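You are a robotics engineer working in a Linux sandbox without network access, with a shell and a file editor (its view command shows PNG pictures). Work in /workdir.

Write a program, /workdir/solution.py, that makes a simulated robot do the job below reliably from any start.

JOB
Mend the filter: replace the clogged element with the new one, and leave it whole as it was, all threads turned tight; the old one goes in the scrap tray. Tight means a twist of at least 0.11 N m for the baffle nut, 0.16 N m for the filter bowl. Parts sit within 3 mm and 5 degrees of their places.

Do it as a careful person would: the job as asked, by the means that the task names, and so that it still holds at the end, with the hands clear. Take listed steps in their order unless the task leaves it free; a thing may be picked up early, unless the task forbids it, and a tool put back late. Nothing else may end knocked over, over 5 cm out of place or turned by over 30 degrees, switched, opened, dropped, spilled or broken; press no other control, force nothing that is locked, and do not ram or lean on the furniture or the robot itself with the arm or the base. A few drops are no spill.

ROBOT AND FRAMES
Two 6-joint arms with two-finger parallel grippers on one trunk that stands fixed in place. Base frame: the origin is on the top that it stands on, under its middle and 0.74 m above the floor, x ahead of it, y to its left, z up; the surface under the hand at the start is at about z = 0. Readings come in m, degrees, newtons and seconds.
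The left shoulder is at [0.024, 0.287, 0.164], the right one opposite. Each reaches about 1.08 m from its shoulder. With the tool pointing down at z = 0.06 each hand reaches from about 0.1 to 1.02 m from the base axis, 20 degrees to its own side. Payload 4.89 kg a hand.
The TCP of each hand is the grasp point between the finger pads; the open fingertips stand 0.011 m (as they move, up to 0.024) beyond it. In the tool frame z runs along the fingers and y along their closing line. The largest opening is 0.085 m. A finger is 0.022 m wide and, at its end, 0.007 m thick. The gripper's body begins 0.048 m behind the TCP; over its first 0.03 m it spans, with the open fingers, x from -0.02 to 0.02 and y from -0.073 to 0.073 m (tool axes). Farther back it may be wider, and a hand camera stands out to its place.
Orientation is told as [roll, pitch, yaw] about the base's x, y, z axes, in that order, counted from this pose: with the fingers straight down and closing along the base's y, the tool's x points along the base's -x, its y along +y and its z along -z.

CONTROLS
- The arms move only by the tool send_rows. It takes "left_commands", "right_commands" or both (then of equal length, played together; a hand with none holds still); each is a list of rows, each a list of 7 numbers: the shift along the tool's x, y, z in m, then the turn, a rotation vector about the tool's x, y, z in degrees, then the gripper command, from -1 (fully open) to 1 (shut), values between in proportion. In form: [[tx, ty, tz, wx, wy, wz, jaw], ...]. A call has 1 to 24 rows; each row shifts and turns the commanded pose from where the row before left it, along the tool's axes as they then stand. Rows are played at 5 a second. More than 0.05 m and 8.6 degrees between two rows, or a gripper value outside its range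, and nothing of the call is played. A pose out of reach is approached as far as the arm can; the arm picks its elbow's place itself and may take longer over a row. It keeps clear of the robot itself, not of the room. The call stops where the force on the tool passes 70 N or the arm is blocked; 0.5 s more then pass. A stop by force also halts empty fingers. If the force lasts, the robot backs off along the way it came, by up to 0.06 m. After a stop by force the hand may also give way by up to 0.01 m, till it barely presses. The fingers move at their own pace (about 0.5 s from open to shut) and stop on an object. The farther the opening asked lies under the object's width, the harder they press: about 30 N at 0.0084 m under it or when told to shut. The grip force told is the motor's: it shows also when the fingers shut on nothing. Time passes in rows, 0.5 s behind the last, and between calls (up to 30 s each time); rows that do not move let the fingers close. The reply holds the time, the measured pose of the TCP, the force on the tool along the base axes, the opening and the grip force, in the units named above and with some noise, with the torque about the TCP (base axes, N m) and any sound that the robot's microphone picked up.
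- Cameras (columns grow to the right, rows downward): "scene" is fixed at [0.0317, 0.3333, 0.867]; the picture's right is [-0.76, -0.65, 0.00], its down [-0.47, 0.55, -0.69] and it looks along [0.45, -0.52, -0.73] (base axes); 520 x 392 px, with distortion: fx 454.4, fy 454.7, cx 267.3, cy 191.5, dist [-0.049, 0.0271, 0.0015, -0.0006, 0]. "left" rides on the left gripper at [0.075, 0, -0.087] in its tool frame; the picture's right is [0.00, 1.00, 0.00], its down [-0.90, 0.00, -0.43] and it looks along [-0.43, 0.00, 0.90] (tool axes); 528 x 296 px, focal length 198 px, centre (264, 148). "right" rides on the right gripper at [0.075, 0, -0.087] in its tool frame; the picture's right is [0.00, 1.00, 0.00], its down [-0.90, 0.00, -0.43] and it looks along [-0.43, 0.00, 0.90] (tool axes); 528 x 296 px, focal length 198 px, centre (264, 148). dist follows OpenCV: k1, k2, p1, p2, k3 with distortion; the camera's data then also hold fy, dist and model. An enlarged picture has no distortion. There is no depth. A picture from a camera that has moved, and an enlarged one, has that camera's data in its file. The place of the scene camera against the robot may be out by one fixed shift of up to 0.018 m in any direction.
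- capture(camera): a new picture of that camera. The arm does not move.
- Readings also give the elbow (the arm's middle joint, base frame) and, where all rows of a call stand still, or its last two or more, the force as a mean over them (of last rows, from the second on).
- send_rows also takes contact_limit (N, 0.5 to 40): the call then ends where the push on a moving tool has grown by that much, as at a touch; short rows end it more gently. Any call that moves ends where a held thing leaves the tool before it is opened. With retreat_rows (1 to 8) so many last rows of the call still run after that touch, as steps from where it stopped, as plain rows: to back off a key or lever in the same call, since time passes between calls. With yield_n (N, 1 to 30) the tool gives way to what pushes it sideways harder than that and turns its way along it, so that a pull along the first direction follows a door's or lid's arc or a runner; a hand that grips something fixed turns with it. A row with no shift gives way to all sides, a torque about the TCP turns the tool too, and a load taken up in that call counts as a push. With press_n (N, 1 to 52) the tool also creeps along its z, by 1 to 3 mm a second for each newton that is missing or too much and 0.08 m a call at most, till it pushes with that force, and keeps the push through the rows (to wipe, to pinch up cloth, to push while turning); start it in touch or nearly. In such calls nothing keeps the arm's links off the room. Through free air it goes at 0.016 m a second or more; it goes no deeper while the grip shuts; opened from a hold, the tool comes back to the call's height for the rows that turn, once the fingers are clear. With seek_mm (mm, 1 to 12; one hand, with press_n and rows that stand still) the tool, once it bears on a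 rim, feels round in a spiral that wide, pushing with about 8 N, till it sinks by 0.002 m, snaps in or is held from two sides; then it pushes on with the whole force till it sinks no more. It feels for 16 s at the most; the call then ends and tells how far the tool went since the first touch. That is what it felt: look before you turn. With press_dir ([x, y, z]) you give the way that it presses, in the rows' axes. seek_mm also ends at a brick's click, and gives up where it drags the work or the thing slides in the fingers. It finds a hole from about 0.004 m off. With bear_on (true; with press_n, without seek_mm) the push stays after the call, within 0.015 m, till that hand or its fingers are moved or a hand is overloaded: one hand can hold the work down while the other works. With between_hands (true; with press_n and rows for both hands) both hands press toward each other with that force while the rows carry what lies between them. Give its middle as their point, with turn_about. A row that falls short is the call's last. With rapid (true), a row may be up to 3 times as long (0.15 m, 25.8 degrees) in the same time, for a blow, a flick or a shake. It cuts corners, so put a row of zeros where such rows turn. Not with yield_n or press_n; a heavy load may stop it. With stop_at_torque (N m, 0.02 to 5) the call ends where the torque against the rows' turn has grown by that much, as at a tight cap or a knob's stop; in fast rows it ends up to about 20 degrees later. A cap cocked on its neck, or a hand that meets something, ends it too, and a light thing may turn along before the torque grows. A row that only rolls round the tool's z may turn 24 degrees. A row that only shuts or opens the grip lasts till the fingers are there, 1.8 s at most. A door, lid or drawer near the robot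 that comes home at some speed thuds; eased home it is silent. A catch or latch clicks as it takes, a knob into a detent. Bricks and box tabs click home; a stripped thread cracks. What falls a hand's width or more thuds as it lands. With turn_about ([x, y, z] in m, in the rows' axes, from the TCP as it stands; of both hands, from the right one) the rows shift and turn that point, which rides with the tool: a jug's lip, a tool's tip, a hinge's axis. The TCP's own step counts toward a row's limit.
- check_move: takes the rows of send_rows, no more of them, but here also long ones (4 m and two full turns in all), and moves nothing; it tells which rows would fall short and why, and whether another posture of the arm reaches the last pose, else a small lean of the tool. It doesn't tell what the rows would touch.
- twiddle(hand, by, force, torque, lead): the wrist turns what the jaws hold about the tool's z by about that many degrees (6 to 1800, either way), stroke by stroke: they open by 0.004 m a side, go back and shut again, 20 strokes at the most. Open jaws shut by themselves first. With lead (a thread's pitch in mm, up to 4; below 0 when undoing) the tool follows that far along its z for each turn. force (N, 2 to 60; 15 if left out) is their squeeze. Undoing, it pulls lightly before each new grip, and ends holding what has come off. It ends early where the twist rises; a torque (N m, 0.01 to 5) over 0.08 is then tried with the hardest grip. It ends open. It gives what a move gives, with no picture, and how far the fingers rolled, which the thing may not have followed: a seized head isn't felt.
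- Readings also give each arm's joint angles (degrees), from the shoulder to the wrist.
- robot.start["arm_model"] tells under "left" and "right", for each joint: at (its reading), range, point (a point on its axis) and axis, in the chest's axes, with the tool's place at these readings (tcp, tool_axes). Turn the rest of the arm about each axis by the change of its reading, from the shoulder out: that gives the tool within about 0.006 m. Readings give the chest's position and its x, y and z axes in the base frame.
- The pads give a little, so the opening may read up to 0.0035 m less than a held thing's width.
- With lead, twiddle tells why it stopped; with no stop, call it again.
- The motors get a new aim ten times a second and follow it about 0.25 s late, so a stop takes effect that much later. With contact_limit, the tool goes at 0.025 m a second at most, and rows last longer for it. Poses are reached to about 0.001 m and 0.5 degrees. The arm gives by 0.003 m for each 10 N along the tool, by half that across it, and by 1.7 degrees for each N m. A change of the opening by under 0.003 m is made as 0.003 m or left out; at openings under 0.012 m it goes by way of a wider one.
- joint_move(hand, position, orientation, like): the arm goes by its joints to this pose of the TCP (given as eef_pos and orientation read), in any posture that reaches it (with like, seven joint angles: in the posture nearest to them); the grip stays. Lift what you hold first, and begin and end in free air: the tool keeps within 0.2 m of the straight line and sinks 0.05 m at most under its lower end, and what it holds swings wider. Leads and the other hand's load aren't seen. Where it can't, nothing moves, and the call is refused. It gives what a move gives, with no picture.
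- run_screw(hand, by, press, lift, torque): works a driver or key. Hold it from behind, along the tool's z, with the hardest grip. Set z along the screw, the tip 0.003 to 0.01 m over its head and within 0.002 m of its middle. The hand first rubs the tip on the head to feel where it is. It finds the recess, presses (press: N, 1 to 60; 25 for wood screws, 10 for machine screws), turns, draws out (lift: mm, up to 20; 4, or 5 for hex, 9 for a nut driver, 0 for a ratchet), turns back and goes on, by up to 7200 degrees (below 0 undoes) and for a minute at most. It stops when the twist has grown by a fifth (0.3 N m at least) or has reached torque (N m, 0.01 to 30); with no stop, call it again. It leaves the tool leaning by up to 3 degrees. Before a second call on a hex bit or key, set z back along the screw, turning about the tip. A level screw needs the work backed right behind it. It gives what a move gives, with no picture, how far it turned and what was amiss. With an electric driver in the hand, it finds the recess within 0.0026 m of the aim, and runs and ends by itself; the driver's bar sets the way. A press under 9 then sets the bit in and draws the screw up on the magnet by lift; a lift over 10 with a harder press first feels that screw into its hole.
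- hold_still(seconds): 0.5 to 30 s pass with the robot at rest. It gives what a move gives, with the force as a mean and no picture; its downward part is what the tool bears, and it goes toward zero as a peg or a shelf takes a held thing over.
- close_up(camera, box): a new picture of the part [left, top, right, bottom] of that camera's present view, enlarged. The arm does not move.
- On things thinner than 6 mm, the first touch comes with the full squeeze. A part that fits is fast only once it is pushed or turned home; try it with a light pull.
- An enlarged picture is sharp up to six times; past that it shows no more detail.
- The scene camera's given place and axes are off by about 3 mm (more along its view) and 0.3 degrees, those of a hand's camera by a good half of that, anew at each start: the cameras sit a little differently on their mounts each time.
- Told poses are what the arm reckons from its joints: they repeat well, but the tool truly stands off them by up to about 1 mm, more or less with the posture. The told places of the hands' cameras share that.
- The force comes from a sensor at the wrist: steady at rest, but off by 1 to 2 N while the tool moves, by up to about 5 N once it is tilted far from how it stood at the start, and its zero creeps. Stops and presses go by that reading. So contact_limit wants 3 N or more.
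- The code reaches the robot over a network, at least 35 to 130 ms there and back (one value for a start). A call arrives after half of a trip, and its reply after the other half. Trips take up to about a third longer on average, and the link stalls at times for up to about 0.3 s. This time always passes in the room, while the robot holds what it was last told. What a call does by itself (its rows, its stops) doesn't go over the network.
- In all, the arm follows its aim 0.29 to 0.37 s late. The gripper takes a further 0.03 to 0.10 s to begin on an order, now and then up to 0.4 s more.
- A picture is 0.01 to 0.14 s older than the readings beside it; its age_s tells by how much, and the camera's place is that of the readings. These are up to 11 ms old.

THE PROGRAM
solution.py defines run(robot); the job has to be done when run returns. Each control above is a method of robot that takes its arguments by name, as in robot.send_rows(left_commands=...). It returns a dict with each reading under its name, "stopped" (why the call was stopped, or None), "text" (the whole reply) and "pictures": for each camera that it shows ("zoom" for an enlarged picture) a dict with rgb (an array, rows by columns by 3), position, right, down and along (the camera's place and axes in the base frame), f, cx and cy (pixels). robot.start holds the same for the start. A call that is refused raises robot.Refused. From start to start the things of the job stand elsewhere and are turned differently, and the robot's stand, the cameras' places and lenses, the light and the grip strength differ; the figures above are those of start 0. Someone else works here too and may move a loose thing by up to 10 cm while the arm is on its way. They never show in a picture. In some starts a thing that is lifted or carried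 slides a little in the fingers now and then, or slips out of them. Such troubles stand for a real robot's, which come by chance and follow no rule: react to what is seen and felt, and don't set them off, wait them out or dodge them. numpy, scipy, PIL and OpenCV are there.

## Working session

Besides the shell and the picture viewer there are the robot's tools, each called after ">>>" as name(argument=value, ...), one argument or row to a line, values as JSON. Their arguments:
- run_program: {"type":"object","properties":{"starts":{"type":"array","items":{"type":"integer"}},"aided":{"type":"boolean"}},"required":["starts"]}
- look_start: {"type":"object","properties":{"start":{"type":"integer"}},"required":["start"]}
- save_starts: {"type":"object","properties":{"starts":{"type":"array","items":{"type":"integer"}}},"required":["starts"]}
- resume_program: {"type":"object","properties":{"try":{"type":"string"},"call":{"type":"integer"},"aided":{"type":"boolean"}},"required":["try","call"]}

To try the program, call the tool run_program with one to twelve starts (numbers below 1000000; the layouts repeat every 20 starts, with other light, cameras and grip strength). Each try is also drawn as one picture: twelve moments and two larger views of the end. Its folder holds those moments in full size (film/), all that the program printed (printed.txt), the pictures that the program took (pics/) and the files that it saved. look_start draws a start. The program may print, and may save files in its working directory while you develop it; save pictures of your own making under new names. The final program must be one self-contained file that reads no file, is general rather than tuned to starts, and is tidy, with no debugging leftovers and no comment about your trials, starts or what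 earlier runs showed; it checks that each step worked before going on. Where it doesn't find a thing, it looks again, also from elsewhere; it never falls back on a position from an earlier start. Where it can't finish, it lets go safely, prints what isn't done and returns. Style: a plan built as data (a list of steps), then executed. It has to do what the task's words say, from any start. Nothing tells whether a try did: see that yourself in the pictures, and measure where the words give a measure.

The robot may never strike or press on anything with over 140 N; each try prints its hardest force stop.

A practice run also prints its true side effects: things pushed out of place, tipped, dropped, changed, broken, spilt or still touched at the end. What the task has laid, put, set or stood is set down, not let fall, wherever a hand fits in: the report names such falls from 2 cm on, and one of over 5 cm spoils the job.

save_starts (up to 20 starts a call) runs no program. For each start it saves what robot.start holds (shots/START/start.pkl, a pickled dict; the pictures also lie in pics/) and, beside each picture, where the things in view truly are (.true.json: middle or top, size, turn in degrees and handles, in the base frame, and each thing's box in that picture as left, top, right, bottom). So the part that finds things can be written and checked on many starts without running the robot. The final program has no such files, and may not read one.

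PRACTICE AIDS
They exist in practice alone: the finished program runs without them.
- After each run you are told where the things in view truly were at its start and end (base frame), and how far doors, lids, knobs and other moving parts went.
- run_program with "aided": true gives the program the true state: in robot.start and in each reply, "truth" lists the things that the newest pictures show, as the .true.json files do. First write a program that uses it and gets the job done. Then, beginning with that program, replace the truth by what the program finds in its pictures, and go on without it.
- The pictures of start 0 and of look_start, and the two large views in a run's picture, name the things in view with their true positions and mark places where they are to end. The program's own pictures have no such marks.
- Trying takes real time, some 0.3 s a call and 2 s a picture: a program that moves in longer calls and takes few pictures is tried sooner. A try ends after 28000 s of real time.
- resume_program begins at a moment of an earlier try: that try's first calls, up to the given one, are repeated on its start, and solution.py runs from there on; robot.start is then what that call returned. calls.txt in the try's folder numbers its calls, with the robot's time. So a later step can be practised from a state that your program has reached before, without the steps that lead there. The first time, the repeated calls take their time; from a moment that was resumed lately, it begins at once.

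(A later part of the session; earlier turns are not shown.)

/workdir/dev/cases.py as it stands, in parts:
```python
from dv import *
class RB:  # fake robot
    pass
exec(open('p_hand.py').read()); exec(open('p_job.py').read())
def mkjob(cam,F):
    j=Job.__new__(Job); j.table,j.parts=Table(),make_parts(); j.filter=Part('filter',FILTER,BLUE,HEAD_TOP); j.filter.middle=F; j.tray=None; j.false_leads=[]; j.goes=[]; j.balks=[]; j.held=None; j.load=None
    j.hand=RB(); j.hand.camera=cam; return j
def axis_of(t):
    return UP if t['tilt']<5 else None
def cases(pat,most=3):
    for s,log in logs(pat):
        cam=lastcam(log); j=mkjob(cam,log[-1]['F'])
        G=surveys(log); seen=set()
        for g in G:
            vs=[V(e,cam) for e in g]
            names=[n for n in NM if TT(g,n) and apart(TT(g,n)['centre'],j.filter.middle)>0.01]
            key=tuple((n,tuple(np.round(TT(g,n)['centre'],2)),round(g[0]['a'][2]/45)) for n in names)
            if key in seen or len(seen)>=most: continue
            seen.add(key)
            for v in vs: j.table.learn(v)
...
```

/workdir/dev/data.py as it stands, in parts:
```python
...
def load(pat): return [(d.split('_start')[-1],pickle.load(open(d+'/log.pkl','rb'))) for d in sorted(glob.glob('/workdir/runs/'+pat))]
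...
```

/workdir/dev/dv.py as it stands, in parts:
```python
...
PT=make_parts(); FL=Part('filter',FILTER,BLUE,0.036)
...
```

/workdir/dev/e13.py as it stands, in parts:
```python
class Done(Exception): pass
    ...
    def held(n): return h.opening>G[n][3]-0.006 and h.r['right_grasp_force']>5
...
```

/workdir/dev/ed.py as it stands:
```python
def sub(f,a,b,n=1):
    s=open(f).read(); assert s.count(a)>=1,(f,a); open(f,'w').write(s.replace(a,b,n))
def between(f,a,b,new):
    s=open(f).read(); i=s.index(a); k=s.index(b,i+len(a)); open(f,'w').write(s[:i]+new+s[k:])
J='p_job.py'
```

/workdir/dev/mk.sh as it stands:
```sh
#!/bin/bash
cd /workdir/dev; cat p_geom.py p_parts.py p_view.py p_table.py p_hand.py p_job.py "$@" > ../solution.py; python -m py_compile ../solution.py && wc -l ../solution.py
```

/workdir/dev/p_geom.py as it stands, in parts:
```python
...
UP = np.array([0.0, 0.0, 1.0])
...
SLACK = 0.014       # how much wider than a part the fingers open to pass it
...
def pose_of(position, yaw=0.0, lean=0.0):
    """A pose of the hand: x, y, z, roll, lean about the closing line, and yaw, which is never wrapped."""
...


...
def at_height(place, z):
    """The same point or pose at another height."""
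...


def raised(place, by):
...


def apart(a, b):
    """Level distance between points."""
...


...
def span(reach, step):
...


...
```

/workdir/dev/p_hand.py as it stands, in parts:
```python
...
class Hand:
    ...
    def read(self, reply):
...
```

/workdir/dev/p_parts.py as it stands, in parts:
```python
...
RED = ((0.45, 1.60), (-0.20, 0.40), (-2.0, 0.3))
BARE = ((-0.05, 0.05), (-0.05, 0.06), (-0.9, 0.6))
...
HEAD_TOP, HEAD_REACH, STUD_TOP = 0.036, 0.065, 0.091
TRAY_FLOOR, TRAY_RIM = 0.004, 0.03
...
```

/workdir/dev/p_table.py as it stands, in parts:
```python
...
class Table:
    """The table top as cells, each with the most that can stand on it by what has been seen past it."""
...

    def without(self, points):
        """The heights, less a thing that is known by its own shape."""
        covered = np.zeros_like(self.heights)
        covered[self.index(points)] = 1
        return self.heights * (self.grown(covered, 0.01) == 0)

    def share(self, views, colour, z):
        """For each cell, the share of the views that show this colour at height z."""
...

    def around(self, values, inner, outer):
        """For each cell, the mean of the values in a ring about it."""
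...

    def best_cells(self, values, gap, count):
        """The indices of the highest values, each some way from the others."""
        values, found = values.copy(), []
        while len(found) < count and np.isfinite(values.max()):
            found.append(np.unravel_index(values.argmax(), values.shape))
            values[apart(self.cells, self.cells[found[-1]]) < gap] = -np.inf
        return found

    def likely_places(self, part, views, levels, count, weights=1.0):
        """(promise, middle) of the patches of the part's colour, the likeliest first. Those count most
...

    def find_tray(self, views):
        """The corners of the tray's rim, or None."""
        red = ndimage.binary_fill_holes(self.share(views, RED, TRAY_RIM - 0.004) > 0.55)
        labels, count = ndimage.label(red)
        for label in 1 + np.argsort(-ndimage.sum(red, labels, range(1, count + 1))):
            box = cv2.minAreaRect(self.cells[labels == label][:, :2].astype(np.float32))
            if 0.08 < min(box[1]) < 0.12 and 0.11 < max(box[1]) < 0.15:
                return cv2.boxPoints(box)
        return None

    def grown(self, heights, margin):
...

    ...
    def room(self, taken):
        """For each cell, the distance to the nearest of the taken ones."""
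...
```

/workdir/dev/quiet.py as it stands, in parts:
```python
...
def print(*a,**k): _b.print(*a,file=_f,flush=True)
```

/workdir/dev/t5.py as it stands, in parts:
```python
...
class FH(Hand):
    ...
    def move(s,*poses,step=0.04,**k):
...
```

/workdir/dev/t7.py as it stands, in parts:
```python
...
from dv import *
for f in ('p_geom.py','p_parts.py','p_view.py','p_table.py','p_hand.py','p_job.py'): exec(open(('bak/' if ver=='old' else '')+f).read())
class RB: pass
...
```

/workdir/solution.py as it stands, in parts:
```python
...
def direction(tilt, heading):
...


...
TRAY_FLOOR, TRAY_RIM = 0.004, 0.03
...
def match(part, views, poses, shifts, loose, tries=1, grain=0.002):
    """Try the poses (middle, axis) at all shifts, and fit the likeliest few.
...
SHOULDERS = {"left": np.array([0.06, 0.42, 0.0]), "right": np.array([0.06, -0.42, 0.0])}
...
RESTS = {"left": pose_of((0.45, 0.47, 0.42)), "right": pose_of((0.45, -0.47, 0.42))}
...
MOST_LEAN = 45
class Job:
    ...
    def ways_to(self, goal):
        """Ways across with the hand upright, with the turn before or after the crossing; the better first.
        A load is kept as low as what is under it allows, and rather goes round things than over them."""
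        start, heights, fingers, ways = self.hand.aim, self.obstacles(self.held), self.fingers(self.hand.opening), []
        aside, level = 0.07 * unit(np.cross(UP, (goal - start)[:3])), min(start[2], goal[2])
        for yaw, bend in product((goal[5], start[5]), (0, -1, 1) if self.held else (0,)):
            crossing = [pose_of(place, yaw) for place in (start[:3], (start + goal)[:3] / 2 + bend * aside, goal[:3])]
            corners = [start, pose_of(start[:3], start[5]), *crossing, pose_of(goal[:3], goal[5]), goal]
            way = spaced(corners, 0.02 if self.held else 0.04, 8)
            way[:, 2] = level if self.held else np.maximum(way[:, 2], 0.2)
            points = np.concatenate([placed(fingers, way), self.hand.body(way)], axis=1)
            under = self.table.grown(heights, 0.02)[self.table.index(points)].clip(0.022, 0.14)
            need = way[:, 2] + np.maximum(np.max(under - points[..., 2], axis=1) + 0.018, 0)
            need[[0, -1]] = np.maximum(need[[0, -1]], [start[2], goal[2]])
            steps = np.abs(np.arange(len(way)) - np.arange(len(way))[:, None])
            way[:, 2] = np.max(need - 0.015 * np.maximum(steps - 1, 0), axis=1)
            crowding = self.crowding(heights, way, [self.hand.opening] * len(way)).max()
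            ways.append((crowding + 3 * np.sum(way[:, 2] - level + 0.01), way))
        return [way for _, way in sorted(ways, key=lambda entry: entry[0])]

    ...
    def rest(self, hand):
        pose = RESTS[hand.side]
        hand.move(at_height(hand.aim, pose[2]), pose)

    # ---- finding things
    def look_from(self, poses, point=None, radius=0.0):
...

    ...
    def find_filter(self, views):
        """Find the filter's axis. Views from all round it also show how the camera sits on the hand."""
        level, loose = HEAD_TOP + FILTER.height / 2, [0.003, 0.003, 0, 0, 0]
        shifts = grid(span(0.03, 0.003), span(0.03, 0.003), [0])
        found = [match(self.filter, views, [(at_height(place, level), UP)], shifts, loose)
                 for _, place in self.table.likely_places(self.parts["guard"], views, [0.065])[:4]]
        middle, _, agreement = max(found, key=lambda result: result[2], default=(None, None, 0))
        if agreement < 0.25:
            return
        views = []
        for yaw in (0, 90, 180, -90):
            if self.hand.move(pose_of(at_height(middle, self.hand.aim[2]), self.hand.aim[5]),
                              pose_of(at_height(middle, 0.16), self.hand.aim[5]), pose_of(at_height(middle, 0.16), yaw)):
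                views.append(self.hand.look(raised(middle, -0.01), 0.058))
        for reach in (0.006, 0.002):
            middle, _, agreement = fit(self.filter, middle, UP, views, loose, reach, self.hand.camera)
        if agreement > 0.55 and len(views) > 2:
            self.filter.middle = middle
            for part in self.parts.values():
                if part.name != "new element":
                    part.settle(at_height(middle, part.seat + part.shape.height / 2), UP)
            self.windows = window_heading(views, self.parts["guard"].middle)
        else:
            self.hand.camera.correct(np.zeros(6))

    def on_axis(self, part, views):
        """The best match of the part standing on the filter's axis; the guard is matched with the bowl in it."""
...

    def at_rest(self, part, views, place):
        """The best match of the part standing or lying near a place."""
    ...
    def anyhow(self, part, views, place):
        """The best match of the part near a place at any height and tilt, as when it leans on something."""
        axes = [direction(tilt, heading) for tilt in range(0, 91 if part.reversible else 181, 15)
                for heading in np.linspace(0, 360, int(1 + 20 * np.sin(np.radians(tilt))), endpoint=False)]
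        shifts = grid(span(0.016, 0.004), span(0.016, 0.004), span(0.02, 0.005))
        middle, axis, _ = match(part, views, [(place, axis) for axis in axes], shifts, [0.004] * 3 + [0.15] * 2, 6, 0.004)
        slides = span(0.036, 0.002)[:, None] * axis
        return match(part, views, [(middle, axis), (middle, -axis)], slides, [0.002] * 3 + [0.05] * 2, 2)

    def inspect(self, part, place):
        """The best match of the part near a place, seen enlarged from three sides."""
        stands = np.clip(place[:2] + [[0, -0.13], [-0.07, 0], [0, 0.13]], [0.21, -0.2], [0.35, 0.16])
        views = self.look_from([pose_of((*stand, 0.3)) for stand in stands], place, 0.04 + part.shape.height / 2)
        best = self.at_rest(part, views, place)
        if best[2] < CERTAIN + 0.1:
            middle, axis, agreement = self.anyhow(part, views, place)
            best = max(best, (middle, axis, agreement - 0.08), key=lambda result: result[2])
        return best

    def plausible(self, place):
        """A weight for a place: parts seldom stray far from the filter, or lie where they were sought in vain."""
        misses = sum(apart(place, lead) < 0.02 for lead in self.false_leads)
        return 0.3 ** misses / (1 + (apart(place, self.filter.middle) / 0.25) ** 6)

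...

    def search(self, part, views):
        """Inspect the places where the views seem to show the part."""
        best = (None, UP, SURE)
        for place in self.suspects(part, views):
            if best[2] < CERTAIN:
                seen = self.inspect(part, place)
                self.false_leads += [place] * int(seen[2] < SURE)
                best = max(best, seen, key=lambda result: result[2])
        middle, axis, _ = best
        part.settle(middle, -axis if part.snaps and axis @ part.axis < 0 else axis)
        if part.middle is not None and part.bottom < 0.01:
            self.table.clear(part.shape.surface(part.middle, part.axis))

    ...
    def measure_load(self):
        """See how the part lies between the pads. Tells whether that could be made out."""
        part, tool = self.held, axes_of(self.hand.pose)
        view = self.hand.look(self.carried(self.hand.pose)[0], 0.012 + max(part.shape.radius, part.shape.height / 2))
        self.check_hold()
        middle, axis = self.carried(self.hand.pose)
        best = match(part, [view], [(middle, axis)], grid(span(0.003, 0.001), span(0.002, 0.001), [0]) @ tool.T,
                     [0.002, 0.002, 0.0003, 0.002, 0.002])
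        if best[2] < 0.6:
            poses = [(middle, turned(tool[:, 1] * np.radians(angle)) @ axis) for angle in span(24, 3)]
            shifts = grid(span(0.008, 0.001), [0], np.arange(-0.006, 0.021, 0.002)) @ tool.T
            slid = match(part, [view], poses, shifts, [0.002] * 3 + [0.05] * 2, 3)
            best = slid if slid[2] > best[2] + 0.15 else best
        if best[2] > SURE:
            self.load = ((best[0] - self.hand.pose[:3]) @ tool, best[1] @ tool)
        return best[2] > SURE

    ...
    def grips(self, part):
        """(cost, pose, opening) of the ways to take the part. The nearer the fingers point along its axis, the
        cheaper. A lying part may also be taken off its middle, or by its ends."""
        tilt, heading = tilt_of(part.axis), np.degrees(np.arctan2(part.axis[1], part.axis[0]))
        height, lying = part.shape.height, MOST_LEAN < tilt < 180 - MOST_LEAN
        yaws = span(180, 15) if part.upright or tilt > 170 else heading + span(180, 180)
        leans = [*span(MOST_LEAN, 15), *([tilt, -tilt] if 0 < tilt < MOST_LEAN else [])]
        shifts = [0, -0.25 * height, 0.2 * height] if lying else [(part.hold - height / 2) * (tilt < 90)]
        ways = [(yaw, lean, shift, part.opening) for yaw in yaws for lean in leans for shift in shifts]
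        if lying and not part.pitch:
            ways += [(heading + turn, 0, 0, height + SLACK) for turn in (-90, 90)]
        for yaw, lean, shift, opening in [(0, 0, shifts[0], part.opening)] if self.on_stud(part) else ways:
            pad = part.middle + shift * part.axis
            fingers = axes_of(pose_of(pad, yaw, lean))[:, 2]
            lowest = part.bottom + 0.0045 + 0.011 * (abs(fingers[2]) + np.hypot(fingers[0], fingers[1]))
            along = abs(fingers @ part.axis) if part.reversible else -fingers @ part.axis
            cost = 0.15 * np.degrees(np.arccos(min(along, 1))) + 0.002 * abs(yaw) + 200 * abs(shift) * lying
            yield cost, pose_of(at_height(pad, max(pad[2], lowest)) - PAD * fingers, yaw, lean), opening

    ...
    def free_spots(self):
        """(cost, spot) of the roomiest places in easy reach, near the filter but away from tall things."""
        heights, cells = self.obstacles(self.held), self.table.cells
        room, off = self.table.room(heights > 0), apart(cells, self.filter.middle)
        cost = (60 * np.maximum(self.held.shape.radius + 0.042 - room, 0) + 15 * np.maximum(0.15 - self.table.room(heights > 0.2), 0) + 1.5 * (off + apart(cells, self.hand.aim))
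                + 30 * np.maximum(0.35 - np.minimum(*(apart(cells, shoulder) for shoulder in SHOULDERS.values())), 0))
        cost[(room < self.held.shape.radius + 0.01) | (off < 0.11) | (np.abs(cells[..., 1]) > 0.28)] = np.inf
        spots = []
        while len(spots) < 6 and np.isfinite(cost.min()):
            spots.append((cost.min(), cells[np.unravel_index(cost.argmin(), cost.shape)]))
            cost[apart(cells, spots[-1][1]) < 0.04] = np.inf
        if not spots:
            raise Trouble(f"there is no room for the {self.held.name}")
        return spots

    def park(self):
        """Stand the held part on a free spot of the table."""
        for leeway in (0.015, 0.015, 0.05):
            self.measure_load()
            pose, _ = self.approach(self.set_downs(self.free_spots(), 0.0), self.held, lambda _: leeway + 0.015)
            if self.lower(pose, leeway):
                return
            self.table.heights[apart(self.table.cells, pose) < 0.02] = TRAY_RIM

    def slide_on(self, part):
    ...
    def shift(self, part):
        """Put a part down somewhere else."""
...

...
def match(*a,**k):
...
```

```bash
cd /workdir/dev; sleep 100; cat /tmp/o.txt; cat > t9.py <<'E'
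from cases import *
C=pickle.load(open('/tmp/c1.pkl','rb'))+pickle.load(open('/tmp/c2.pkl','rb'))
t=Table()
def rank(c,on='best',n0=0.5,others=1,head=1,r0=0.062,gap=1):
    p=PT[c['name']]; radius,reach=p.shape.radius,np.hypot(p.shape.radius,p.shape.height/2); h=c['h']; shares=c['shares']
    low=t.grown(h,0.01)<0.2
    best=ndimage.gaussian_filter(np.max([t.around(s**2*low,0,radius+0.002) for s in shares],axis=0),1)
    alone=1-t.around(shares[0],reach+0.003,reach+0.015); bare=t.around(c['ground'],reach+0.005,reach+0.025); new=t.around(h<c['levels'][0],0,radius)
    off=apart(t.cells,c['F'])
    w=others**sum(apart(t.cells,o)<0.02 for o in c['others'])/(1+(off/0.25)**6)*np.where(off<r0,head,1)
    pr=best*alone**2*(0.2+bare)*(n0+new)*w
    if on=='best': base=best
    elif on=='promise': base=pr
    pk=(base==ndimage.maximum_filter(base,2*int(gap*radius/t.CELL)+1))&(best>0.05)
    o=np.argsort(-pr[pk]); d=apart(t.cells[pk][o],c['truth']); k=np.nonzero(d<0.022)[0]
    return (k[0],d[k[0]],pr[pk][o][k[0]]/pr[pk].max()) if len(k) else (99,1,0)
for kw in [{},dict(on='promise'),dict(on='promise',n0=0.3),dict(on='promise',n0=0.3,others=0.3),dict(on='promise',n0=0.3,others=0.3,head=0.3),dict(on='promise',n0=0.3,others=0.3,head=0.5),dict(on='promise',n0=0.3,others=0.3,head=0.3,r0=0.05)]:
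    R=[rank(c,**kw) for c in C]; r=np.array([x[0] for x in R]); d=np.array([x[1] for x in R])
    print(kw,len(C),np.bincount(r.clip(0,9)),'d',np.percentile(d[r<99],[50,90,99]).round(3),[(c['run'],c['name'][:3],c['first'],x[0],round(x[2],2)) for c,x in zip(C,R) if x[0]>2])
E
python t9.py
```

```text
74
{} 153 [145   6   0   1   0   0   0   0   0   1] d [0.002 0.006 0.014] [('030_103', 'new', False, 99, 0), ('030_95', 'new', True, 3, 0.43)]
{'on': 'promise'} 153 [144   2   1   1   0   1   0   0   0   4] d [0.006 0.013 0.015] [('030_100', 'nut', False, 5, 0.07), ('030_95', 'new', True, 99, 0), ('030_99', 'nut', False, 3, 0.44), ('026_75', 'new', True, 99, 0), ('029_84', 'bow', False, 99, 0), ('029_90', 'gua', False, 99, 0)]
{'on': 'promise', 'n0': 0.3} 153 [145   1   1   1   0   1   0   0   0   4] d [0.006 0.014 0.016] [('030_100', 'nut', False, 5, 0.07), ('030_95', 'new', True, 99, 0), ('026_75', 'new', True, 99, 0), ('029_84', 'bow', False, 99, 0), ('029_90', 'gua', False, 99, 0), ('028_88', 'bow', False, 3, 0.19)]
{'on': 'promise', 'n0': 0.3, 'others': 0.3} 153 [144   1   1   1   0   0   1   0   0   5] d [0.006 0.014 0.016] [('030_100', 'nut', False, 6, 0.15), ('030_95', 'new', True, 99, 0), ('026_75', 'new', True, 99, 0), ('029_83', 'nut', False, 99, 0), ('029_84', 'bow', False, 99, 0), ('029_90', 'gua', False, 99, 0), ('028_88', 'bow', False, 3, 0.19)]
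{'on': 'promise', 'n0': 0.3, 'others': 0.3, 'head': 0.3} 153 [144   1   1   1   0   0   1   0   0   5] d [0.006 0.014 0.016] [('030_100', 'nut', False, 6, 0.15), ('030_95', 'new', True, 99, 0), ('026_75', 'new', True, 99, 0), ('029_83', 'nut', False, 99, 0), ('029_84', 'bow', False, 99, 0), ('029_90', 'gua', False, 99, 0), ('028_88', 'bow', False, 3, 0.64)]
{'on': 'promise', 'n0': 0.3, 'others': 0.3, 'head': 0.5} 153 [144   1   1   1   0   0   1   0   0   5] d [0.006 0.014 0.016] [('030_100', 'nut', False, 6, 0.15), ('030_95', 'new', True, 99, 0), ('026_75', 'new', True, 99, 0), ('029_83', 'nut', False, 99, 0), ('029_84', 'bow', False, 99, 0), ('029_90', 'gua', False, 99, 0), ('028_88', 'bow', False, 3, 0.38)]
{'on': 'promise', 'n0': 0.3, 'others': 0.3, 'head': 0.3, 'r0': 0.05} 153 [144   1   1   0   1   0   1   0   0   5] d [0.006 0.014 0.016] [('030_100', 'nut', False, 6, 0.15), ('030_95', 'new', True, 99, 0), ('026_75', 'new', True, 99, 0), ('029_83', 'nut', False, 99, 0), ('029_84', 'bow', False, 99, 0), ('029_90', 'gua', False, 99, 0), ('028_88', 'bow', False, 4, 0.37)]
```

```bash
cd /workdir/dev; cat > t9.py <<'E'
from cases import *
C=pickle.load(open('/tmp/c1.pkl','rb'))+pickle.load(open('/tmp/c2.pkl','rb'))
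t=Table()
def rank(c,w0=0.3,n0=None,others=1,head=1,r0=0.062,gap=1):
    p=PT[c['name']]; radius,reach=p.shape.radius,np.hypot(p.shape.radius,p.shape.height/2); h=c['h']; shares=c['shares']
    low=t.grown(h,0.01)<0.2
    off=apart(t.cells,c['F'])
    wt=low*np.where(h<c['levels'][0],1,w0)*np.where(off<r0,head,1)
    best=ndimage.gaussian_filter(np.max([t.around(s**2*wt,0,radius+0.002) for s in shares],axis=0),1)
    alone=1-t.around(shares[0],reach+0.003,reach+0.015); bare=t.around(c['ground'],reach+0.005,reach+0.025); new=t.around(h<c['levels'][0],0,radius)
    w=others**sum(apart(t.cells,o)<0.02 for o in c['others'])/(1+(off/0.25)**6)
    pr=best*alone**2*(0.2+bare)*(n0+new if n0 else 1)*w
    pk=(best==ndimage.maximum_filter(best,2*int(gap*radius/t.CELL)+1))&(best>0.05*w0)
    o=np.argsort(-pr[pk]); d=apart(t.cells[pk][o],c['truth']); k=np.nonzero(d<0.022)[0]
    return (k[0],d[k[0]],pr[pk][o][k[0]]/pr[pk].max()) if len(k) else (99,1,0)
for kw in [dict(w0=1,n0=0.5),dict(w0=0.3),dict(w0=0.2),dict(w0=0.3,others=0.3),dict(w0=0.3,head=0.5,r0=0.05),dict(w0=0.3,head=0.3,r0=0.05),dict(w0=0.3,head=0.3,r0=0.058),dict(w0=0.3,head=0.3,r0=0.045)]:
    R=[rank(c,**kw) for c in C]; r=np.array([x[0] for x in R]); d=np.array([x[1] for x in R])
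    print(kw,len(C),np.bincount(r.clip(0,9)),'d',np.percentile(d[r<99],[50,90,99]).round(3),[(c['run'],c['name'][:3],c['first'],x[0],round(x[2],2)) for c,x in zip(C,R) if x[0]>0])
print(sorted([(round(apart(c['truth'],c['F']),3)) for c in C if c['first']]))
E
python t9.py
```

```text
{'w0': 1, 'n0': 0.5} 153 [145   6   0   1   0   0   0   0   0   1] d [0.002 0.006 0.014] [('030_100', 'new', True, 1, 0.95), ('030_100', 'nut', False, 1, 0.06), ('030_103', 'new', False, 99, 0), ('030_105', 'new', False, 1, 0.88), ('030_95', 'new', True, 3, 0.43), ('026_75', 'new', True, 1, 0.69), ('029_93', 'new', False, 1, 0.96), ('028_88', 'bow', False, 1, 0.14)]
{'w0': 0.3} 153 [148   3   1   0   1] d [0.003 0.008 0.015] [('030_100', 'nut', False, 1, 0.06), ('030_95', 'new', True, 4, 0.4), ('026_75', 'new', True, 2, 0.97), ('029_93', 'new', False, 1, 0.78), ('028_88', 'bow', False, 1, 0.16)]
{'w0': 0.2} 153 [145   5   1   0   0   0   0   1   0   1] d [0.003 0.009 0.015] [('030_100', 'nut', False, 2, 0.06), ('030_105', 'new', False, 1, 1.0), ('030_95', 'new', True, 7, 0.34), ('026_75', 'new', True, 99, 0), ('025_63', 'new', True, 1, 0.99), ('025_69', 'new', True, 1, 0.97), ('029_93', 'new', False, 1, 0.7), ('028_88', 'bow', False, 1, 0.24)]
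{'w0': 0.3, 'others': 0.3} 153 [148   3   1   0   1] d [0.003 0.008 0.015] [('030_100', 'nut', False, 1, 0.18), ('030_95', 'new', True, 4, 0.4), ('026_75', 'new', True, 2, 0.97), ('029_93', 'new', False, 1, 0.78), ('028_88', 'bow', False, 1, 0.16)]
{'w0': 0.3, 'head': 0.5, 'r0': 0.05} 153 [147   5   0   0   1] d [0.003 0.007 0.014] [('030_100', 'nut', False, 1, 0.06), ('030_95', 'new', True, 4, 0.5), ('026_75', 'new', True, 1, 0.98), ('029_84', 'bow', False, 1, 0.96), ('029_93', 'new', False, 1, 0.78), ('028_88', 'bow', False, 1, 0.32)]
{'w0': 0.3, 'head': 0.3, 'r0': 0.05} 153 [147   5   0   0   1] d [0.003 0.007 0.014] [('030_100', 'nut', False, 1, 0.06), ('030_95', 'new', True, 4, 0.54), ('026_75', 'new', True, 1, 0.98), ('029_84', 'bow', False, 1, 0.59), ('029_93', 'new', False, 1, 0.78), ('028_88', 'bow', False, 1, 0.53)]
{'w0': 0.3, 'head': 0.3, 'r0': 0.058} 153 [147   5   1] d [0.003 0.007 0.014] [('030_100', 'nut', False, 1, 0.06), ('030_95', 'new', True, 2, 0.74), ('026_75', 'new', True, 1, 0.98), ('029_84', 'bow', False, 1, 0.69), ('029_93', 'new', False, 1, 0.78), ('028_88', 'bow', False, 1, 0.53)]
{'w0': 0.3, 'head': 0.3, 'r0': 0.045} 153 [147   4   0   0   1   0   0   0   0   1] d [0.003 0.007 0.012] [('030_100', 'nut', False, 1, 0.06), ('030_95', 'new', True, 4, 0.45), ('026_75', 'new', True, 1, 0.98), ('029_84', 'bow', False, 99, 0), ('029_93', 'new', False, 1, 0.78), ('028_88', 'bow', False, 1, 0.53)]
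[0.069, 0.069, 0.069, 0.073, 0.073, 0.073, 0.074, 0.076, 0.076, 0.076, 0.08, 0.08, 0.08, 0.081, 0.081, 0.081, 0.081, 0.081, 0.081, 0.085, 0.085, 0.086, 0.086, 0.087, 0.087, 0.09, 0.09, 0.09, 0.091, 0.091, 0.092, 0.092, 0.093, 0.093, 0.093, 0.093, 0.097, 0.097, 0.103, 0.104, 0.128, 0.129, 0.131, 0.131, 0.131, 0.138, 0.138, 0.145, 0.145, 0.145, 0.145, 0.146, 0.146, 0.153, 0.154, 0.171, 0.171, 0.172]
```

```bash
cd /workdir/dev; cat > t9.py <<'E'
from cases import *
C=pickle.load(open('/tmp/c1.pkl','rb'))+pickle.load(open('/tmp/c2.pkl','rb'))
t=Table()
def rank(c,w0=0.3,others=1,head=1,r0=0.062,gap=1,inside=False):
    p=PT[c['name']]; radius,reach=p.shape.radius,np.hypot(p.shape.radius,p.shape.height/2); h=c['h']; shares=c['shares']
    low=t.grown(h,0.01)<0.2
    off=apart(t.cells,c['F'])
    w=others**sum(apart(t.cells,o)<0.03 for o in c['others'])/(1+(off/0.25)**6)
    wt=low*np.where(h<c['levels'][0],1,w0)*np.where(off<r0,head,1)*w
    best=ndimage.gaussian_filter(np.max([t.around(s**2*wt,0,radius+0.002) for s in shares],axis=0),1)
    alone=1-t.around(shares[0],reach+0.003,reach+0.015); bare=t.around(c['ground'],reach+0.005,reach+0.025)
    pr=best*alone**2*(0.2+bare)
    pk=(best==ndimage.maximum_filter(best,2*int(gap*radius/t.CELL)+1))&(best>0.005)
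    o=np.argsort(-pr[pk]); d=apart(t.cells[pk][o],c['truth']); k=np.nonzero(d<0.022)[0]
    return (k[0],d[k[0]],pr[pk][o][k[0]]/pr[pk].max()) if len(k) else (99,1,0)
for kw in [dict(head=0.3,r0=0.058,others=0.3),dict(head=0.3,r0=0.065,others=0.3),dict(head=0.4,r0=0.06,others=0.3),dict(head=0.3,r0=0.06,others=0.3)]:
    R=[rank(c,**kw) for c in C]; r=np.array([x[0] for x in R]); d=np.array([x[1] for x in R])
    print(kw,len(C),np.bincount(r.clip(0,9)),'d',np.percentile(d[r<99],[50,90,99]).round(3),[(c['run'],c['name'][:3],c['first'],x[0],round(x[2],2)) for c,x in zip(C,R) if x[0]>0])
E
python t9.py
```

```text
{'head': 0.3, 'r0': 0.058, 'others': 0.3} 153 [146   2   1   0   0   0   0   0   0   4] d [0.003 0.006 0.011] [('030_100', 'nut', False, 1, 0.21), ('030_104', 'bow', False, 99, 0), ('030_95', 'new', True, 2, 0.74), ('029_84', 'bow', False, 1, 0.69), ('029_90', 'gua', False, 99, 0), ('029_91', 'bow', False, 99, 0), ('028_88', 'bow', False, 99, 0)]
{'head': 0.3, 'r0': 0.065, 'others': 0.3} 153 [146   3   0   0   0   0   0   0   0   4] d [0.003 0.007 0.011] [('030_100', 'nut', False, 1, 0.21), ('030_104', 'bow', False, 99, 0), ('030_95', 'new', True, 1, 0.74), ('029_84', 'bow', False, 1, 0.85), ('029_90', 'gua', False, 99, 0), ('029_91', 'bow', False, 99, 0), ('028_88', 'bow', False, 99, 0)]
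{'head': 0.4, 'r0': 0.06, 'others': 0.3} 153 [146   2   1   0   0   0   0   0   0   4] d [0.003 0.006 0.011] [('030_100', 'nut', False, 1, 0.21), ('030_104', 'bow', False, 99, 0), ('030_95', 'new', True, 2, 0.74), ('029_84', 'bow', False, 1, 0.92), ('029_90', 'gua', False, 99, 0), ('029_91', 'bow', False, 99, 0), ('028_88', 'bow', False, 99, 0)]
{'head': 0.3, 'r0': 0.06, 'others': 0.3} 153 [146   2   1   0   0   0   0   0   0   4] d [0.003 0.006 0.011] [('030_100', 'nut', False, 1, 0.21), ('030_104', 'bow', False, 99, 0), ('030_95', 'new', True, 2, 0.74), ('029_84', 'bow', False, 1, 0.71), ('029_90', 'gua', False, 99, 0), ('029_91', 'bow', False, 99, 0), ('028_88', 'bow', False, 99, 0)]
```

```bash
cd /workdir/dev; cat > x.py <<'E'
from ed import *
between('p_table.py','    def best_cells(','    def find_tray(','''    def likely_places(self, part, views, levels, weights=1.0):
        """(promise, middle) of the blobs of the part's colour and size, the likeliest first.
        Those count most that have bare table about them, and that stand where nothing stood before."""
        radius, reach = part.shape.radius, np.hypot(part.shape.radius, part.shape.height / 2)
        weights = weights * (self.grown(self.heights, 0.01) < self.TALL) * np.where(self.heights < levels[0], 1, 0.3)
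        shares = [self.share(views, part.colour, z) for z in levels]
        blobs = [self.around(share ** 2 * weights, 0, radius + 0.002) for share in shares]
        best = ndimage.gaussian_filter(np.max(blobs, axis=0), 1)
        peaks = (best == ndimage.maximum_filter(best, 2 * int(radius / self.CELL) + 1)) & (best > 0.015)
        places = self.cells[peaks] + np.array(levels)[np.argmax(blobs, axis=0)[peaks], None] * UP
        alone = 1 - self.around(shares[0], reach + 0.003, reach + 0.015)
        ground = self.share(views, BARE, 0.0) + self.share(views, RED, TRAY_FLOOR)
        promise = best * alone ** 2 * (0.2 + self.around(ground, reach + 0.005, reach + 0.025))
        return sorted(zip(promise[peaks], places), key=lambda entry: -entry[0])

''')
sub(J,'''self.table.likely_places(self.parts["guard"], views, [0.065], 4)]''','''self.table.likely_places(self.parts["guard"], views, [0.065])[:4]]''')
between(J,'    def plausible(','    def search(self','''    def plausible(self, part, place):
        """A weight for a place. Parts seldom stray far from the filter, or lie where they were sought in vain
        or where another was put down."""
        others = [other.middle for other in self.parts.values() if other is not part and other.set_down]
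        misses = sum(apart(place, other) < 0.02 for other in self.false_leads + others if other is not None)
        return 0.3 ** misses / (1 + (apart(place, self.filter.middle) / 0.25) ** 6)

    def suspects(self, part, views):
        """The few places at which the views seem to show the part, the likeliest first."""
        weights = np.where(apart(self.table.cells, self.filter.middle) < HEAD_REACH, 0.3, 1)
        blobs = self.table.likely_places(part, views, [0.9 * part.shape.radius, 0.7 * part.shape.height], weights)
        blobs = [(promise * self.plausible(part, place), place) for promise, place in blobs]
        scores = [(promise * self.at_rest(part, views, place)[2] ** 3, place)
                  for promise, place in sorted(blobs, key=lambda entry: -entry[0])[:6]]
        scores.append((max(0.17 * self.on_axis(part, views)[2] ** 3, 0.005), self.filter.middle))
        return [place for _, place in sorted(scores, key=lambda entry: -entry[0])[:3]]

''')
sub(J,'''        views = self.look_from([pose_of((*stand, 0.3)) for stand in stands], place, 0.04 + part.shape.height / 2)
''','''        yaws = (0, 0, 0) if place[0] > 0.11 else (90, 180, -90)
        poses = [pose_of((*stand, 0.3), yaw) for stand, yaw in zip(stands, yaws)]
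        views = self.look_from(poses, place, 0.04 + part.shape.height / 2)
''')
sub(J,'''            way[:, 2] = level if self.held else np.maximum(way[:, 2], 0.2)
''','''            way[:, 2] = level if self.held else np.where(np.abs(way[:, 4]) < 5, np.maximum(way[:, 2], 0.2), level)
''')
sub(J,'''        pose = RESTS[hand.side]
        hand.move(at_height(hand.aim, pose[2]), pose)
''','''        upright = pose_of(raised(hand.aim, 0.06)[:3], hand.aim[5])
        hand.move(upright, at_height(upright, RESTS[hand.side][2]), RESTS[hand.side])
''')
E
python x.py; (timeout 575 python t7.py new '030_start9*' > /tmp/o.txt 2>&1 &); timeout 575 python t7.py new '030_start10*' > /tmp/n.txt 2>&1; cat /tmp/o.txt; echo; cat /tmp/n.txt
```

```text
new 25 [25]

new 23 [23]
```

```bash
cd /workdir/dev; grep -n "noreach\|INJECT\|search ->\|fetch\|RAISES" ../runs/030_start101/trace.txt | tail -40 | cut -c1-210; grep -n "def over" -B2 -A3 p_job.py | head -5
```

```text
58: 535.2   approach RAISES Astray 
63: 582.1    search ->  [0.0887 0.0001 0.0146] err [ 0.7  0.1 -0.4] tilt 90/90 q 0.86
65: 582.1    noreach# 1 right hand would fall short: row 13 (row 13: the arm would meet the robot's body; short by 0.025 m and 0.0 degrees; no clear posture reaches the last 
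66: 582.1    noreach# 11 right hand would fall short: row 8, 9, 10, 11, 12, 13, 14, 15, 16, 17 (row 8: joint 6 at its end (1 is at the shoulder); short by 0.002 m and 18.0 deg
67: 582.1    noreach# 21 right hand would fall short: row 13, 14 (row 13: the arm would meet the other arm; short by 0.074 m and 4.0 degrees; no clear posture reaches the last
68: 582.1    noreach# 31 right hand would fall short: row 6, 7, 8, 9, 10, 11, 12, 13, 14 (row 6: joint 6 at its end (1 is at the shoulder); short by 0.001 m and 19.0 degrees; 
69: 582.1    noreach# 41 right hand would fall short: row 14 (row 14: the arm would meet the robot's body; short by 0.025 m and 0.0 degrees; no clear posture reaches the last 
70: 582.1    noreach# 51 right hand would fall short: row 8, 9, 10, 11, 12, 13, 14, 15, 16, 17 (row 8: joint 6 at its end (1 is at the shoulder); short by 0.002 m and 17.0 deg
71: 582.1    noreach# 61 right hand would fall short: row 13, 14 (row 13: the arm would meet the robot's body; short by 0.053 m and 3.0 degrees; no clear posture reaches the l
72: 582.1    noreach# 71 right hand would fall short: row 14 (row 14: the arm would meet the robot's body; short by 0.032 m and 0.0 degrees; no clear posture reaches the last 
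73: 582.1    noreach# 81 right hand would fall short: row 8, 9, 10, 11, 12, 13, 14, 15, 16 (row 8: joint 6 at its end (1 is at the shoulder); short by 0.002 m and 18.0 degrees
74: 582.1    noreach# 91 right hand would fall short: row 13 (row 13: the arm would meet the robot's body; short by 0.027 m and 0.0 degrees; no clear posture reaches the last 
75: 582.1    noreach# 101 right hand would fall short: row 13 (row 13: the arm would meet the robot's body; short by 0.03 m and 0.0 degrees; no clear posture reaches the last p
76: 582.1    noreach# 111 right hand would fall short: row 12 (row 12: the arm would meet the robot's body; short by 0.032 m and 0.0 degrees; no clear posture reaches the last 
77: 582.1    noreach# 121 right hand would fall short: row 8, 9, 10, 11, 12, 13, 14, 15, 16 (row 8: joint 6 at its end (1 is at the shoulder); short by 0.002 m and 17.0 degrees
78: 582.1    approach RAISES OutOfReach the hand can't get there with the old element
79: 582.1    close_on RAISES OutOfReach the hand can't get there with the old element
80: 582.1    pick_up RAISES OutOfReach the hand can't get there with the old element
81: 582.1   fetch old element
88: 644.0       search ->  [0.0875 0.0035 0.0163] err [-0.5  3.5  1.3] tilt 90/90 q 0.71
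90: 644.0       noreach# 131 left hand would fall short: row 14 (row 14: the arm would meet the robot's body; short by 0.025 m and 0.0 degrees; no clear posture reaches the last p
91: 644.0       noreach# 141 left hand would fall short: row 6, 7, 8, 9, 10, 11, 12, 13 (row 6: joint 6 at its end (1 is at the shoulder); short by 0.002 m and 17.0 degrees; no cl
92: 644.0       noreach# 151 left hand would fall short: row 13 (row 13: the arm would meet the robot's body; short by 0.032 m and 0.0 degrees; no clear posture reaches the last p
93: 644.0       noreach# 161 left hand would fall short: row 6, 7, 8, 9, 10, 11, 12, 13, 14 (row 6: joint 6 at its end (1 is at the shoulder); short by 0.002 m and 17.0 degrees; n
94: 644.0       noreach# 171 left hand would fall short: row 13 (row 13: the arm would meet the robot's body; short by 0.028 m and 0.0 degrees; no clear posture reaches the last p
95: 644.0       noreach# 181 left hand would fall short: row 8, 9, 10, 11, 12, 13, 14, 15, 16, 17 (row 8: joint 6 at its end (1 is at the shoulder); short by 0.001 m and 16.0 degr
96: 644.0       noreach# 191 left hand would fall short: row 8, 9, 10, 11, 12, 13, 14, 15, 16, 17 (row 8: joint 6 at its end (1 is at the shoulder); short by 0.001 m and 17.0 degr
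97: 644.0       noreach# 201 left hand would fall short: row 13 (row 13: the arm would meet the robot's body; short by 0.031 m and 0.0 degrees; no clear posture reaches the last p
98: 644.0       noreach# 211 left hand would fall short: row 8, 9, 10, 11, 12, 13, 14, 15, 16, 17 (row 8: joint 6 at its end (1 is at the shoulder); short by 0.002 m and 17.0 degr
99: 644.0       noreach# 221 left hand would fall short: row 13 (row 13: the arm would meet the robot's body; short by 0.031 m and 0.0 degrees; no clear posture reaches the last p
100: 644.0       noreach# 231 left hand would fall short: row 12 (row 12: the arm would meet the robot's body; short by 0.031 m and 0.0 degrees; no clear posture reaches the last p
101: 644.0       noreach# 241 left hand would fall short: row 8, 9, 10, 11, 12, 13, 14, 15, 16 (row 8: joint 6 at its end (1 is at the shoulder); short by 0.002 m and 16.0 degrees;
102: 644.0       noreach# 251 left hand would fall short: row 8, 9, 10, 11, 12, 13, 14, 15, 16 (row 8: joint 6 at its end (1 is at the shoulder); short by 0.002 m and 16.0 degrees;
103: 644.0       approach RAISES OutOfReach the hand can't get there with the old element
104: 644.0       close_on RAISES OutOfReach the hand can't get there with the old element
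105: 644.0       pick_up RAISES OutOfReach the hand can't get there with the old element
106: 644.0      carry_out RAISES OutOfReach the hand can't get there with the old element
107: 644.0     shift RAISES OutOfReach the hand can't get there with the old element
108: 644.0    fetch RAISES OutOfReach the hand can't get there with the old element
109: 644.0   carry_out RAISES OutOfReach the hand can't get there with the old element
330-            yield cost, pose_of(at_height(pad, max(pad[2], lowest)) - PAD * fingers, yaw, lean), opening
331-
332:    def over(self, part, pose):
333-        """How far over a pose the open fingers are clear of the part."""
334-        return part.top + 0.02 - placed(finger_points(part.opening), pose)[:, 2].min()
```

```bash
cd /workdir/dev; cat > x.py <<'E'
from ed import *
sub(J,'''            ways += [(heading + turn, 0, 0, height + SLACK) for turn in (-90, 90)]
''','''            ways += [(heading + turn, lean, 0, height + SLACK) for turn in (-90, 90) for lean in span(MOST_LEAN, 45)]
''')
sub(J,'''            cost = 0.15 * np.degrees(np.arccos(min(along, 1))) + 0.002 * abs(yaw) + 200 * abs(shift) * lying
''','''            askew = np.degrees(np.arccos(min(along, 1)))
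            cost = 0.15 * askew + 0.01 * abs(lean) + 0.002 * abs(yaw) + 200 * abs(shift) * lying
''')
E
python x.py; grep -n "passed its" -B14 -A6 ../runs/029_start91/trace.txt | cut -c1-190; grep -l "passed its" ../runs/02[5-9]*/trace.txt ../runs/03*/trace.txt
```

```text
120- 905.0    confirm ->  [0.2756 0.3043 0.0256] err [-0.4 -0.7  0.6] tilt 89/90 q 0.64
121- 918.6    close_on -> True 
122- 921.4   measure_load -> True [-0.6  0.1 14.1] [-0.85  0.01 -0.52] err [ 0.2 -0.9  0.1] tilt 88/90 q 0.65
123- 921.4   held_square -> False 
124- 921.4   park
125- 922.8    measure_load -> True [-0.6  0.1 14.1] [-0.85  0.01 -0.52] err [ 0.3 -0.9  0.1] tilt 88/90 q 0.63
126- 922.8    noreach# 1 right hand would fall short: row 4 (row 4: the arm would meet the other arm; short by 0.003 m and 1.0 degrees; another posture of the arm reaches the 
127- 936.3    approach -> ([  0.2653   0.121    0.0584   0.     -45.     120.    ] 0.062) 
128- 937.0    STOP send_rows stopped in row 1 (right hand): the force on the tool changed by as much as was asked; the  [0.264, 0.1218, 0.0902] [-2.3, 0.6, 0.6]
129- 937.9    lower -> False 
130- 937.9   pick_up bowl
131- 939.0   measure_load -> True [ 8.3  0.  16.9] [-0.9   0.   -0.44] err [ 0.1 -2.  -1.6] tilt 21/18 q 0.68
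132- 939.0   held_square -> False 
133- 939.0   park
134: 940.3    STOP hold_still stopped (right hand): the force on the tool passed its limit at 70 N (the readings are fro [0.2654, 0.1223, 0.0915] [-1.9, 1.6, 2.2]
135- 940.3    measure_load -> True [ 7.4  0.1 16.8] [-0.89  0.   -0.47] err [-0.8  0.8  0.3] tilt 18/18 q 0.70
136- 953.6    approach -> ([  0.2016  -0.0693   0.0667   0.     -45.     -60.    ] 0.061) 
137- 956.8    STOP send_rows stopped in row 13 (right hand): the force on the tool changed by as much as was asked; the [0.2012, -0.0687, 0.0679] [-1.5, -0.2, 3.0]
138- 960.7    confirm RAISES Astray 
139- 960.7    lower RAISES Astray 
140- 960.7    park RAISES Astray 
../runs/029_start91/trace.txt
../runs/030_start103/trace.txt
```

```bash
cd /workdir/dev; awk 'length>120 {print FILENAME":"FNR": "$0}' p_*.py; python -m pyflakes --version 2>/dev/null; python -m pycodestyle --version 2>/dev/null
```

```text
p_job.py:165:                               pose_of(at_height(middle, 0.16), self.hand.aim[5]), pose_of(at_height(middle, 0.16), yaw)):
p_job.py:195:             results.append(match(part, views, poses, shifts, [0.003, 0.003, 0.002, 0.03 * lying, 0.15 * lying], 2, 0.003))
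p_job.py:203:         middle, axis, _ = match(part, views, [(place, axis) for axis in axes], shifts, [0.004] * 3 + [0.15] * 2, 6, 0.004)
p_job.py:255:             inside = turn == 45 if part.middle is None else guard.middle is not None and apart(part.middle, guard.middle) < 0.02
p_job.py:464:         cost = (60 * np.maximum(self.held.shape.radius + 0.042 - room, 0) + 15 * np.maximum(0.15 - self.table.room(heights > 0.2), 0) + 1.5 * (off + apart(cells, self.hand.aim))
p_job.py:580:         above = at_height(self.filter.middle - offset * (not part.pitch), stack + 0.018 + part.shape.height / 2 - offset[2])
```

```bash
cd /workdir/dev; cat > x.py <<'E'
from ed import *
sub(J,'''        views = []
        for yaw in (0, 90, 180, -90):
            if self.hand.move(pose_of(at_height(middle, self.hand.aim[2]), self.hand.aim[5]),
                              pose_of(at_height(middle, 0.16), self.hand.aim[5]), pose_of(at_height(middle, 0.16), yaw)):
''','''        views = []
        for yaw in (0, 90, 180, -90):
            above = pose_of(at_height(middle, 0.16), self.hand.aim[5])
            if self.hand.move(at_height(above, self.hand.aim[2]), above, pose_of(above[:3], yaw)):
''')
sub(J,'''            results.append(match(part, views, poses, shifts, [0.003, 0.003, 0.002, 0.03 * lying, 0.15 * lying], 2, 0.003))
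''','''            loose = [0.003, 0.003, 0.002, 0.03 * lying, 0.15 * lying]
            results.append(match(part, views, poses, shifts, loose, tries=2, grain=0.003))
''')
sub(J,'''        axes = [direction(tilt, heading) for tilt in range(0, 91 if part.reversible else 181, 15)
                for heading in np.linspace(0, 360, int(1 + 20 * np.sin(np.radians(tilt))), endpoint=False)]
''','''        poses = [(place, direction(tilt, heading)) for tilt in range(0, 91 if part.reversible else 181, 15)
                 for heading in np.linspace(0, 360, int(1 + 20 * np.sin(np.radians(tilt))), endpoint=False)]
''')
sub(J,'''match(part, views, [(place, axis) for axis in axes], shifts, [0.004] * 3 + [0.15] * 2, 6, 0.004)''','''match(part, views, poses, shifts, [0.004] * 3 + [0.15] * 2, tries=6, grain=0.004)''')
sub(J,'''slides, [0.002] * 3 + [0.05] * 2, 2)''','''slides, [0.002] * 3 + [0.05] * 2, tries=2)''')
sub(J,'''shifts, [0.002] * 3 + [0.05] * 2, 3)''','''shifts, [0.002] * 3 + [0.05] * 2, tries=3)''')
sub(J,'''            inside = turn == 45 if part.middle is None else guard.middle is not None and apart(part.middle, guard.middle) < 0.02
            if inside and part is not guard and guard.set_down:
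                self.table.heights[apart(self.table.cells, guard.middle) < 0.02] = TRAY_RIM
                self.shift(guard)
''','''            guard_stands = part is not guard and guard.set_down and guard.middle is not None
            if guard_stands and (turn == 45 if part.middle is None else apart(part.middle, guard.middle) < 0.02):
                self.table.block(guard.middle)
                self.shift(guard)
''')
sub(J,'''            self.table.heights[apart(self.table.cells, pose) < 0.02] = TRAY_RIM
''','''            self.table.block(pose)
''')
sub('p_table.py','''    def without(self''','''    def block(self, place):
        """Note that something may lie at a place."""
        self.heights[apart(self.cells, place) < 0.02] = TRAY_RIM

    def without(self''')
between(J,'''        room, off = self.table.room(heights > 0)''','''        spots = []''','''        room = self.table.room(heights > 0) - self.held.shape.radius
        headroom = self.table.room(heights > self.table.TALL)
        from_filter = apart(cells, self.filter.middle)
        from_arms = np.minimum(*(apart(cells, shoulder) for shoulder in SHOULDERS.values()))
        cost = (60 * np.maximum(0.042 - room, 0) + 15 * np.maximum(0.15 - headroom, 0)
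                + 30 * np.maximum(0.35 - from_arms, 0) + 1.5 * (from_filter + apart(cells, self.hand.aim)))
        cost[(room < 0.01) | (from_filter < 0.11) | (np.abs(cells[..., 1]) > 0.28)] = np.inf
''')
sub(J,'''        above = at_height(self.filter.middle - offset * (not part.pitch), stack + 0.018 + part.shape.height / 2 - offset[2])
''','''        height = stack + 0.018 + part.shape.height / 2 - offset[2]
        above = at_height(self.filter.middle if part.pitch else self.filter.middle - offset, height)
''')
E
python x.py; ./mk.sh; awk 'length>120 {print FILENAME":"FNR": "$0}' ../solution.py; grep -n -B3 -A1 "^# -----" ../solution.py | head -70; cat t5.py | head -40
```

```text
1312 ../solution.py
25-    """A part is not where it was thought to be."""
26-
27-
28:# ---------------------------------------------------------------- geometry
29-
--
158-
159-
160-
161:# ---------------------------------------------------------------- the parts
162-
--
236-    ]
237-    return {part.name: part for part in parts}
238-
239:# ---------------------------------------------------------------- pictures
240-
--
423-    return np.degrees(np.angle(total)) / 6
424-
425-
426:# ---------------------------------------------------------------- the table
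427-
--
516-        return ndimage.distance_transform_edt(~taken) * self.CELL
517-
518-
519:# ---------------------------------------------------------------- the hand
520-
--
644-        return View(picture, self.camera, self.pose, self.opening)
645-
646-
647:# ---------------------------------------------------------------- the work
648-
# offline smoke test of the planner with a fake robot
from cases import *
class FH(Hand):
    def __init__(s): s.side='right'; s.aim=s.pose=pose_of((0.3,0,0.3)); s.opening=0.06; s.jaw=-1; s.squeeze=0; s.n=0
    def can_reach(s,poses): assert len(s.rows(poses,0.5,90))<=24; return True
    def move(s,*poses,step=0.04,**k):
        r=s.rows(poses,step,8); s.n+=len(r); s.aim=s.pose=poses[-1]; s.path+=list(poses); return True
    def shut(s): pass
    def feel(s,z,f): return False
for r,t,name,tn in (('86',690,'new element','new element'),('90',1112,'nut','baffle nut'),('92',610,'old element','clogged element'),('93',407,'bowl','filter bowl'),('84',336,'bowl','filter bowl'),('90',172,'guard','bowl guard'),('80',85,'guard','')):
  for s,log in logs('028_start'+r):
    e=next(e for e in log if e['t']>=t-1); j=mkjob(CAM(e),e['F']); tb=pickle.load(open(f'/workdir/runs/028_start{r}/table.pkl','rb'))
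    j.table.heights=tb['h']; g=[g for g in surveys(log) if g[0]['t']<t][-1]; j.tray=j.table.find_tray([V(x,CAM(e)) for x in g]); j.hand=FH(); j.hand.path=[]
    for n,(m,a) in e['parts'].items(): j.parts[n].middle,j.parts[n].axis=m,a
    p=j.parts[name]
    if p.middle is None: continue
    print(r,name,p.middle,p.axis)
    for k in range(3):
        t0=time.time(); pose,op=j.approach(j.grips(p),p,lambda g:j.over(p,g)); print('   grip',pose,round(op,3),f'{time.time()-t0:.2f}s')
    j.nudge(p); print('   nudge',j.goes[-1])
    pose=j.goes[0]; j.hand.aim=j.hand.pose=pose; tool=axes_of(pose); j.held=p; j.load=((p.middle-pose[:3])@tool,p.axis@tool); j.hand.jaw=1; j.hand.squeeze=30; j.hand.opening=0.04; p.middle=None; j.hand.path=[]
    print('   park',j.approach(j.set_downs(j.free_spots(),0.0),p,lambda _:0.03)[0],np.array(j.hand.path)[:,2].round(3))
```

```bash
cd /workdir/dev; python - <<'E'
import re
for f in ('p_geom.py','p_parts.py','p_view.py','p_table.py','p_hand.py','p_job.py'):
    s=open(f).read().strip('\n')+'\n'
    open(f,'w').write(('' if f=='p_geom.py' else '\n\n')+s)
E
sed -i 's#/workdir/runs/028_start{r}#/workdir/runs/028_start{r}#' t5.py; timeout 500 python t5.py 2>&1 | tail -22 | cut -c1-170; cat nodrop.py; ./mk.sh trace.py nodrop.py
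```

```text
   grip [  0.3003   0.0926   0.0296   0.      45.     108.8372] 0.05 0.05s
   grip [   0.2971    0.0818    0.0312    0.       30.     -161.1628] 0.044 0.05s
   nudge [   0.3222    0.1167    0.0358    0.        0.     -120.    ]
   park [0.375  0.265  0.0284 0.     0.     0.    ] [0.076 0.076 0.076 0.076 0.076 0.076 0.076 0.076 0.076 0.072 0.071 0.068 0.068 0.068 0.068 0.068 0.068 0.068 0.068 0.0
93 bowl [ 0.3319 -0.1352  0.0244] [0.0604 0.9981 0.0075]
   grip [  0.3319  -0.1352   0.0374   0.       0.     -93.4648] 0.063 0.05s
   grip [  0.3306  -0.1574   0.0373   0.       0.     -93.4648] 0.063 0.04s
   grip [  0.3328  -0.1208   0.0371   0.      15.     -93.4648] 0.063 0.04s
   nudge [ 0.2969 -0.1352  0.0651  0.      0.      0.    ]
   park [   0.13      0.0751    0.0375    0.       -0.4307 -120.    ] [0.128 0.128 0.143 0.145 0.151 0.152 0.152 0.152 0.147 0.137 0.122 0.114 0.114 0.114 0.114 0.113 0.0
84 bowl [0.1135 0.022  0.0243] [ 0.9937  0.1118 -0.0062]
   grip [ 0.12    0.0228  0.0355  0.     30.      6.4197] 0.063 0.04s
   grip [   0.0979    0.0203    0.0357    0.      -30.     -173.5803] 0.063 0.04s
   grip [   0.1135    0.022     0.0373    0.        0.     -173.5803] 0.063 0.03s
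   nudge [  0.1135   0.0634   0.0296   0.       0.     -90.    ]
   park [  0.18     0.0542   0.0585   0.     -45.     -90.    ] [0.193 0.193 0.193 0.178 0.168 0.153 0.138 0.123 0.108 0.096 0.096 0.096 0.096 0.096 0.096 0.096 0.096 0.0
90 guard [0.1981 0.001  0.0273] [-0.2264 -0.974   0.0041]
   grip [  0.1981   0.001    0.0403   0.       0.     -13.088 ] 0.072 0.05s
   grip [  0.1981   0.001    0.0403   0.       0.     -13.088 ] 0.072 0.04s
   grip [  0.1974  -0.0023   0.0399   0.     -15.      76.912 ] 0.071 0.05s
   nudge [  0.1733   0.044    0.0719   0.       0.     -60.    ]
   park [   0.31      0.075     0.0415    0.       -0.     -120.    ] [0.089 0.089 0.089 0.09  0.09  0.09  0.09  0.084 0.082 0.082 0.082 0.082 0.082 0.082 0.082 0.082 0.0
SEED=0
def _drops(rng): return {}
1404 ../solution.py
```

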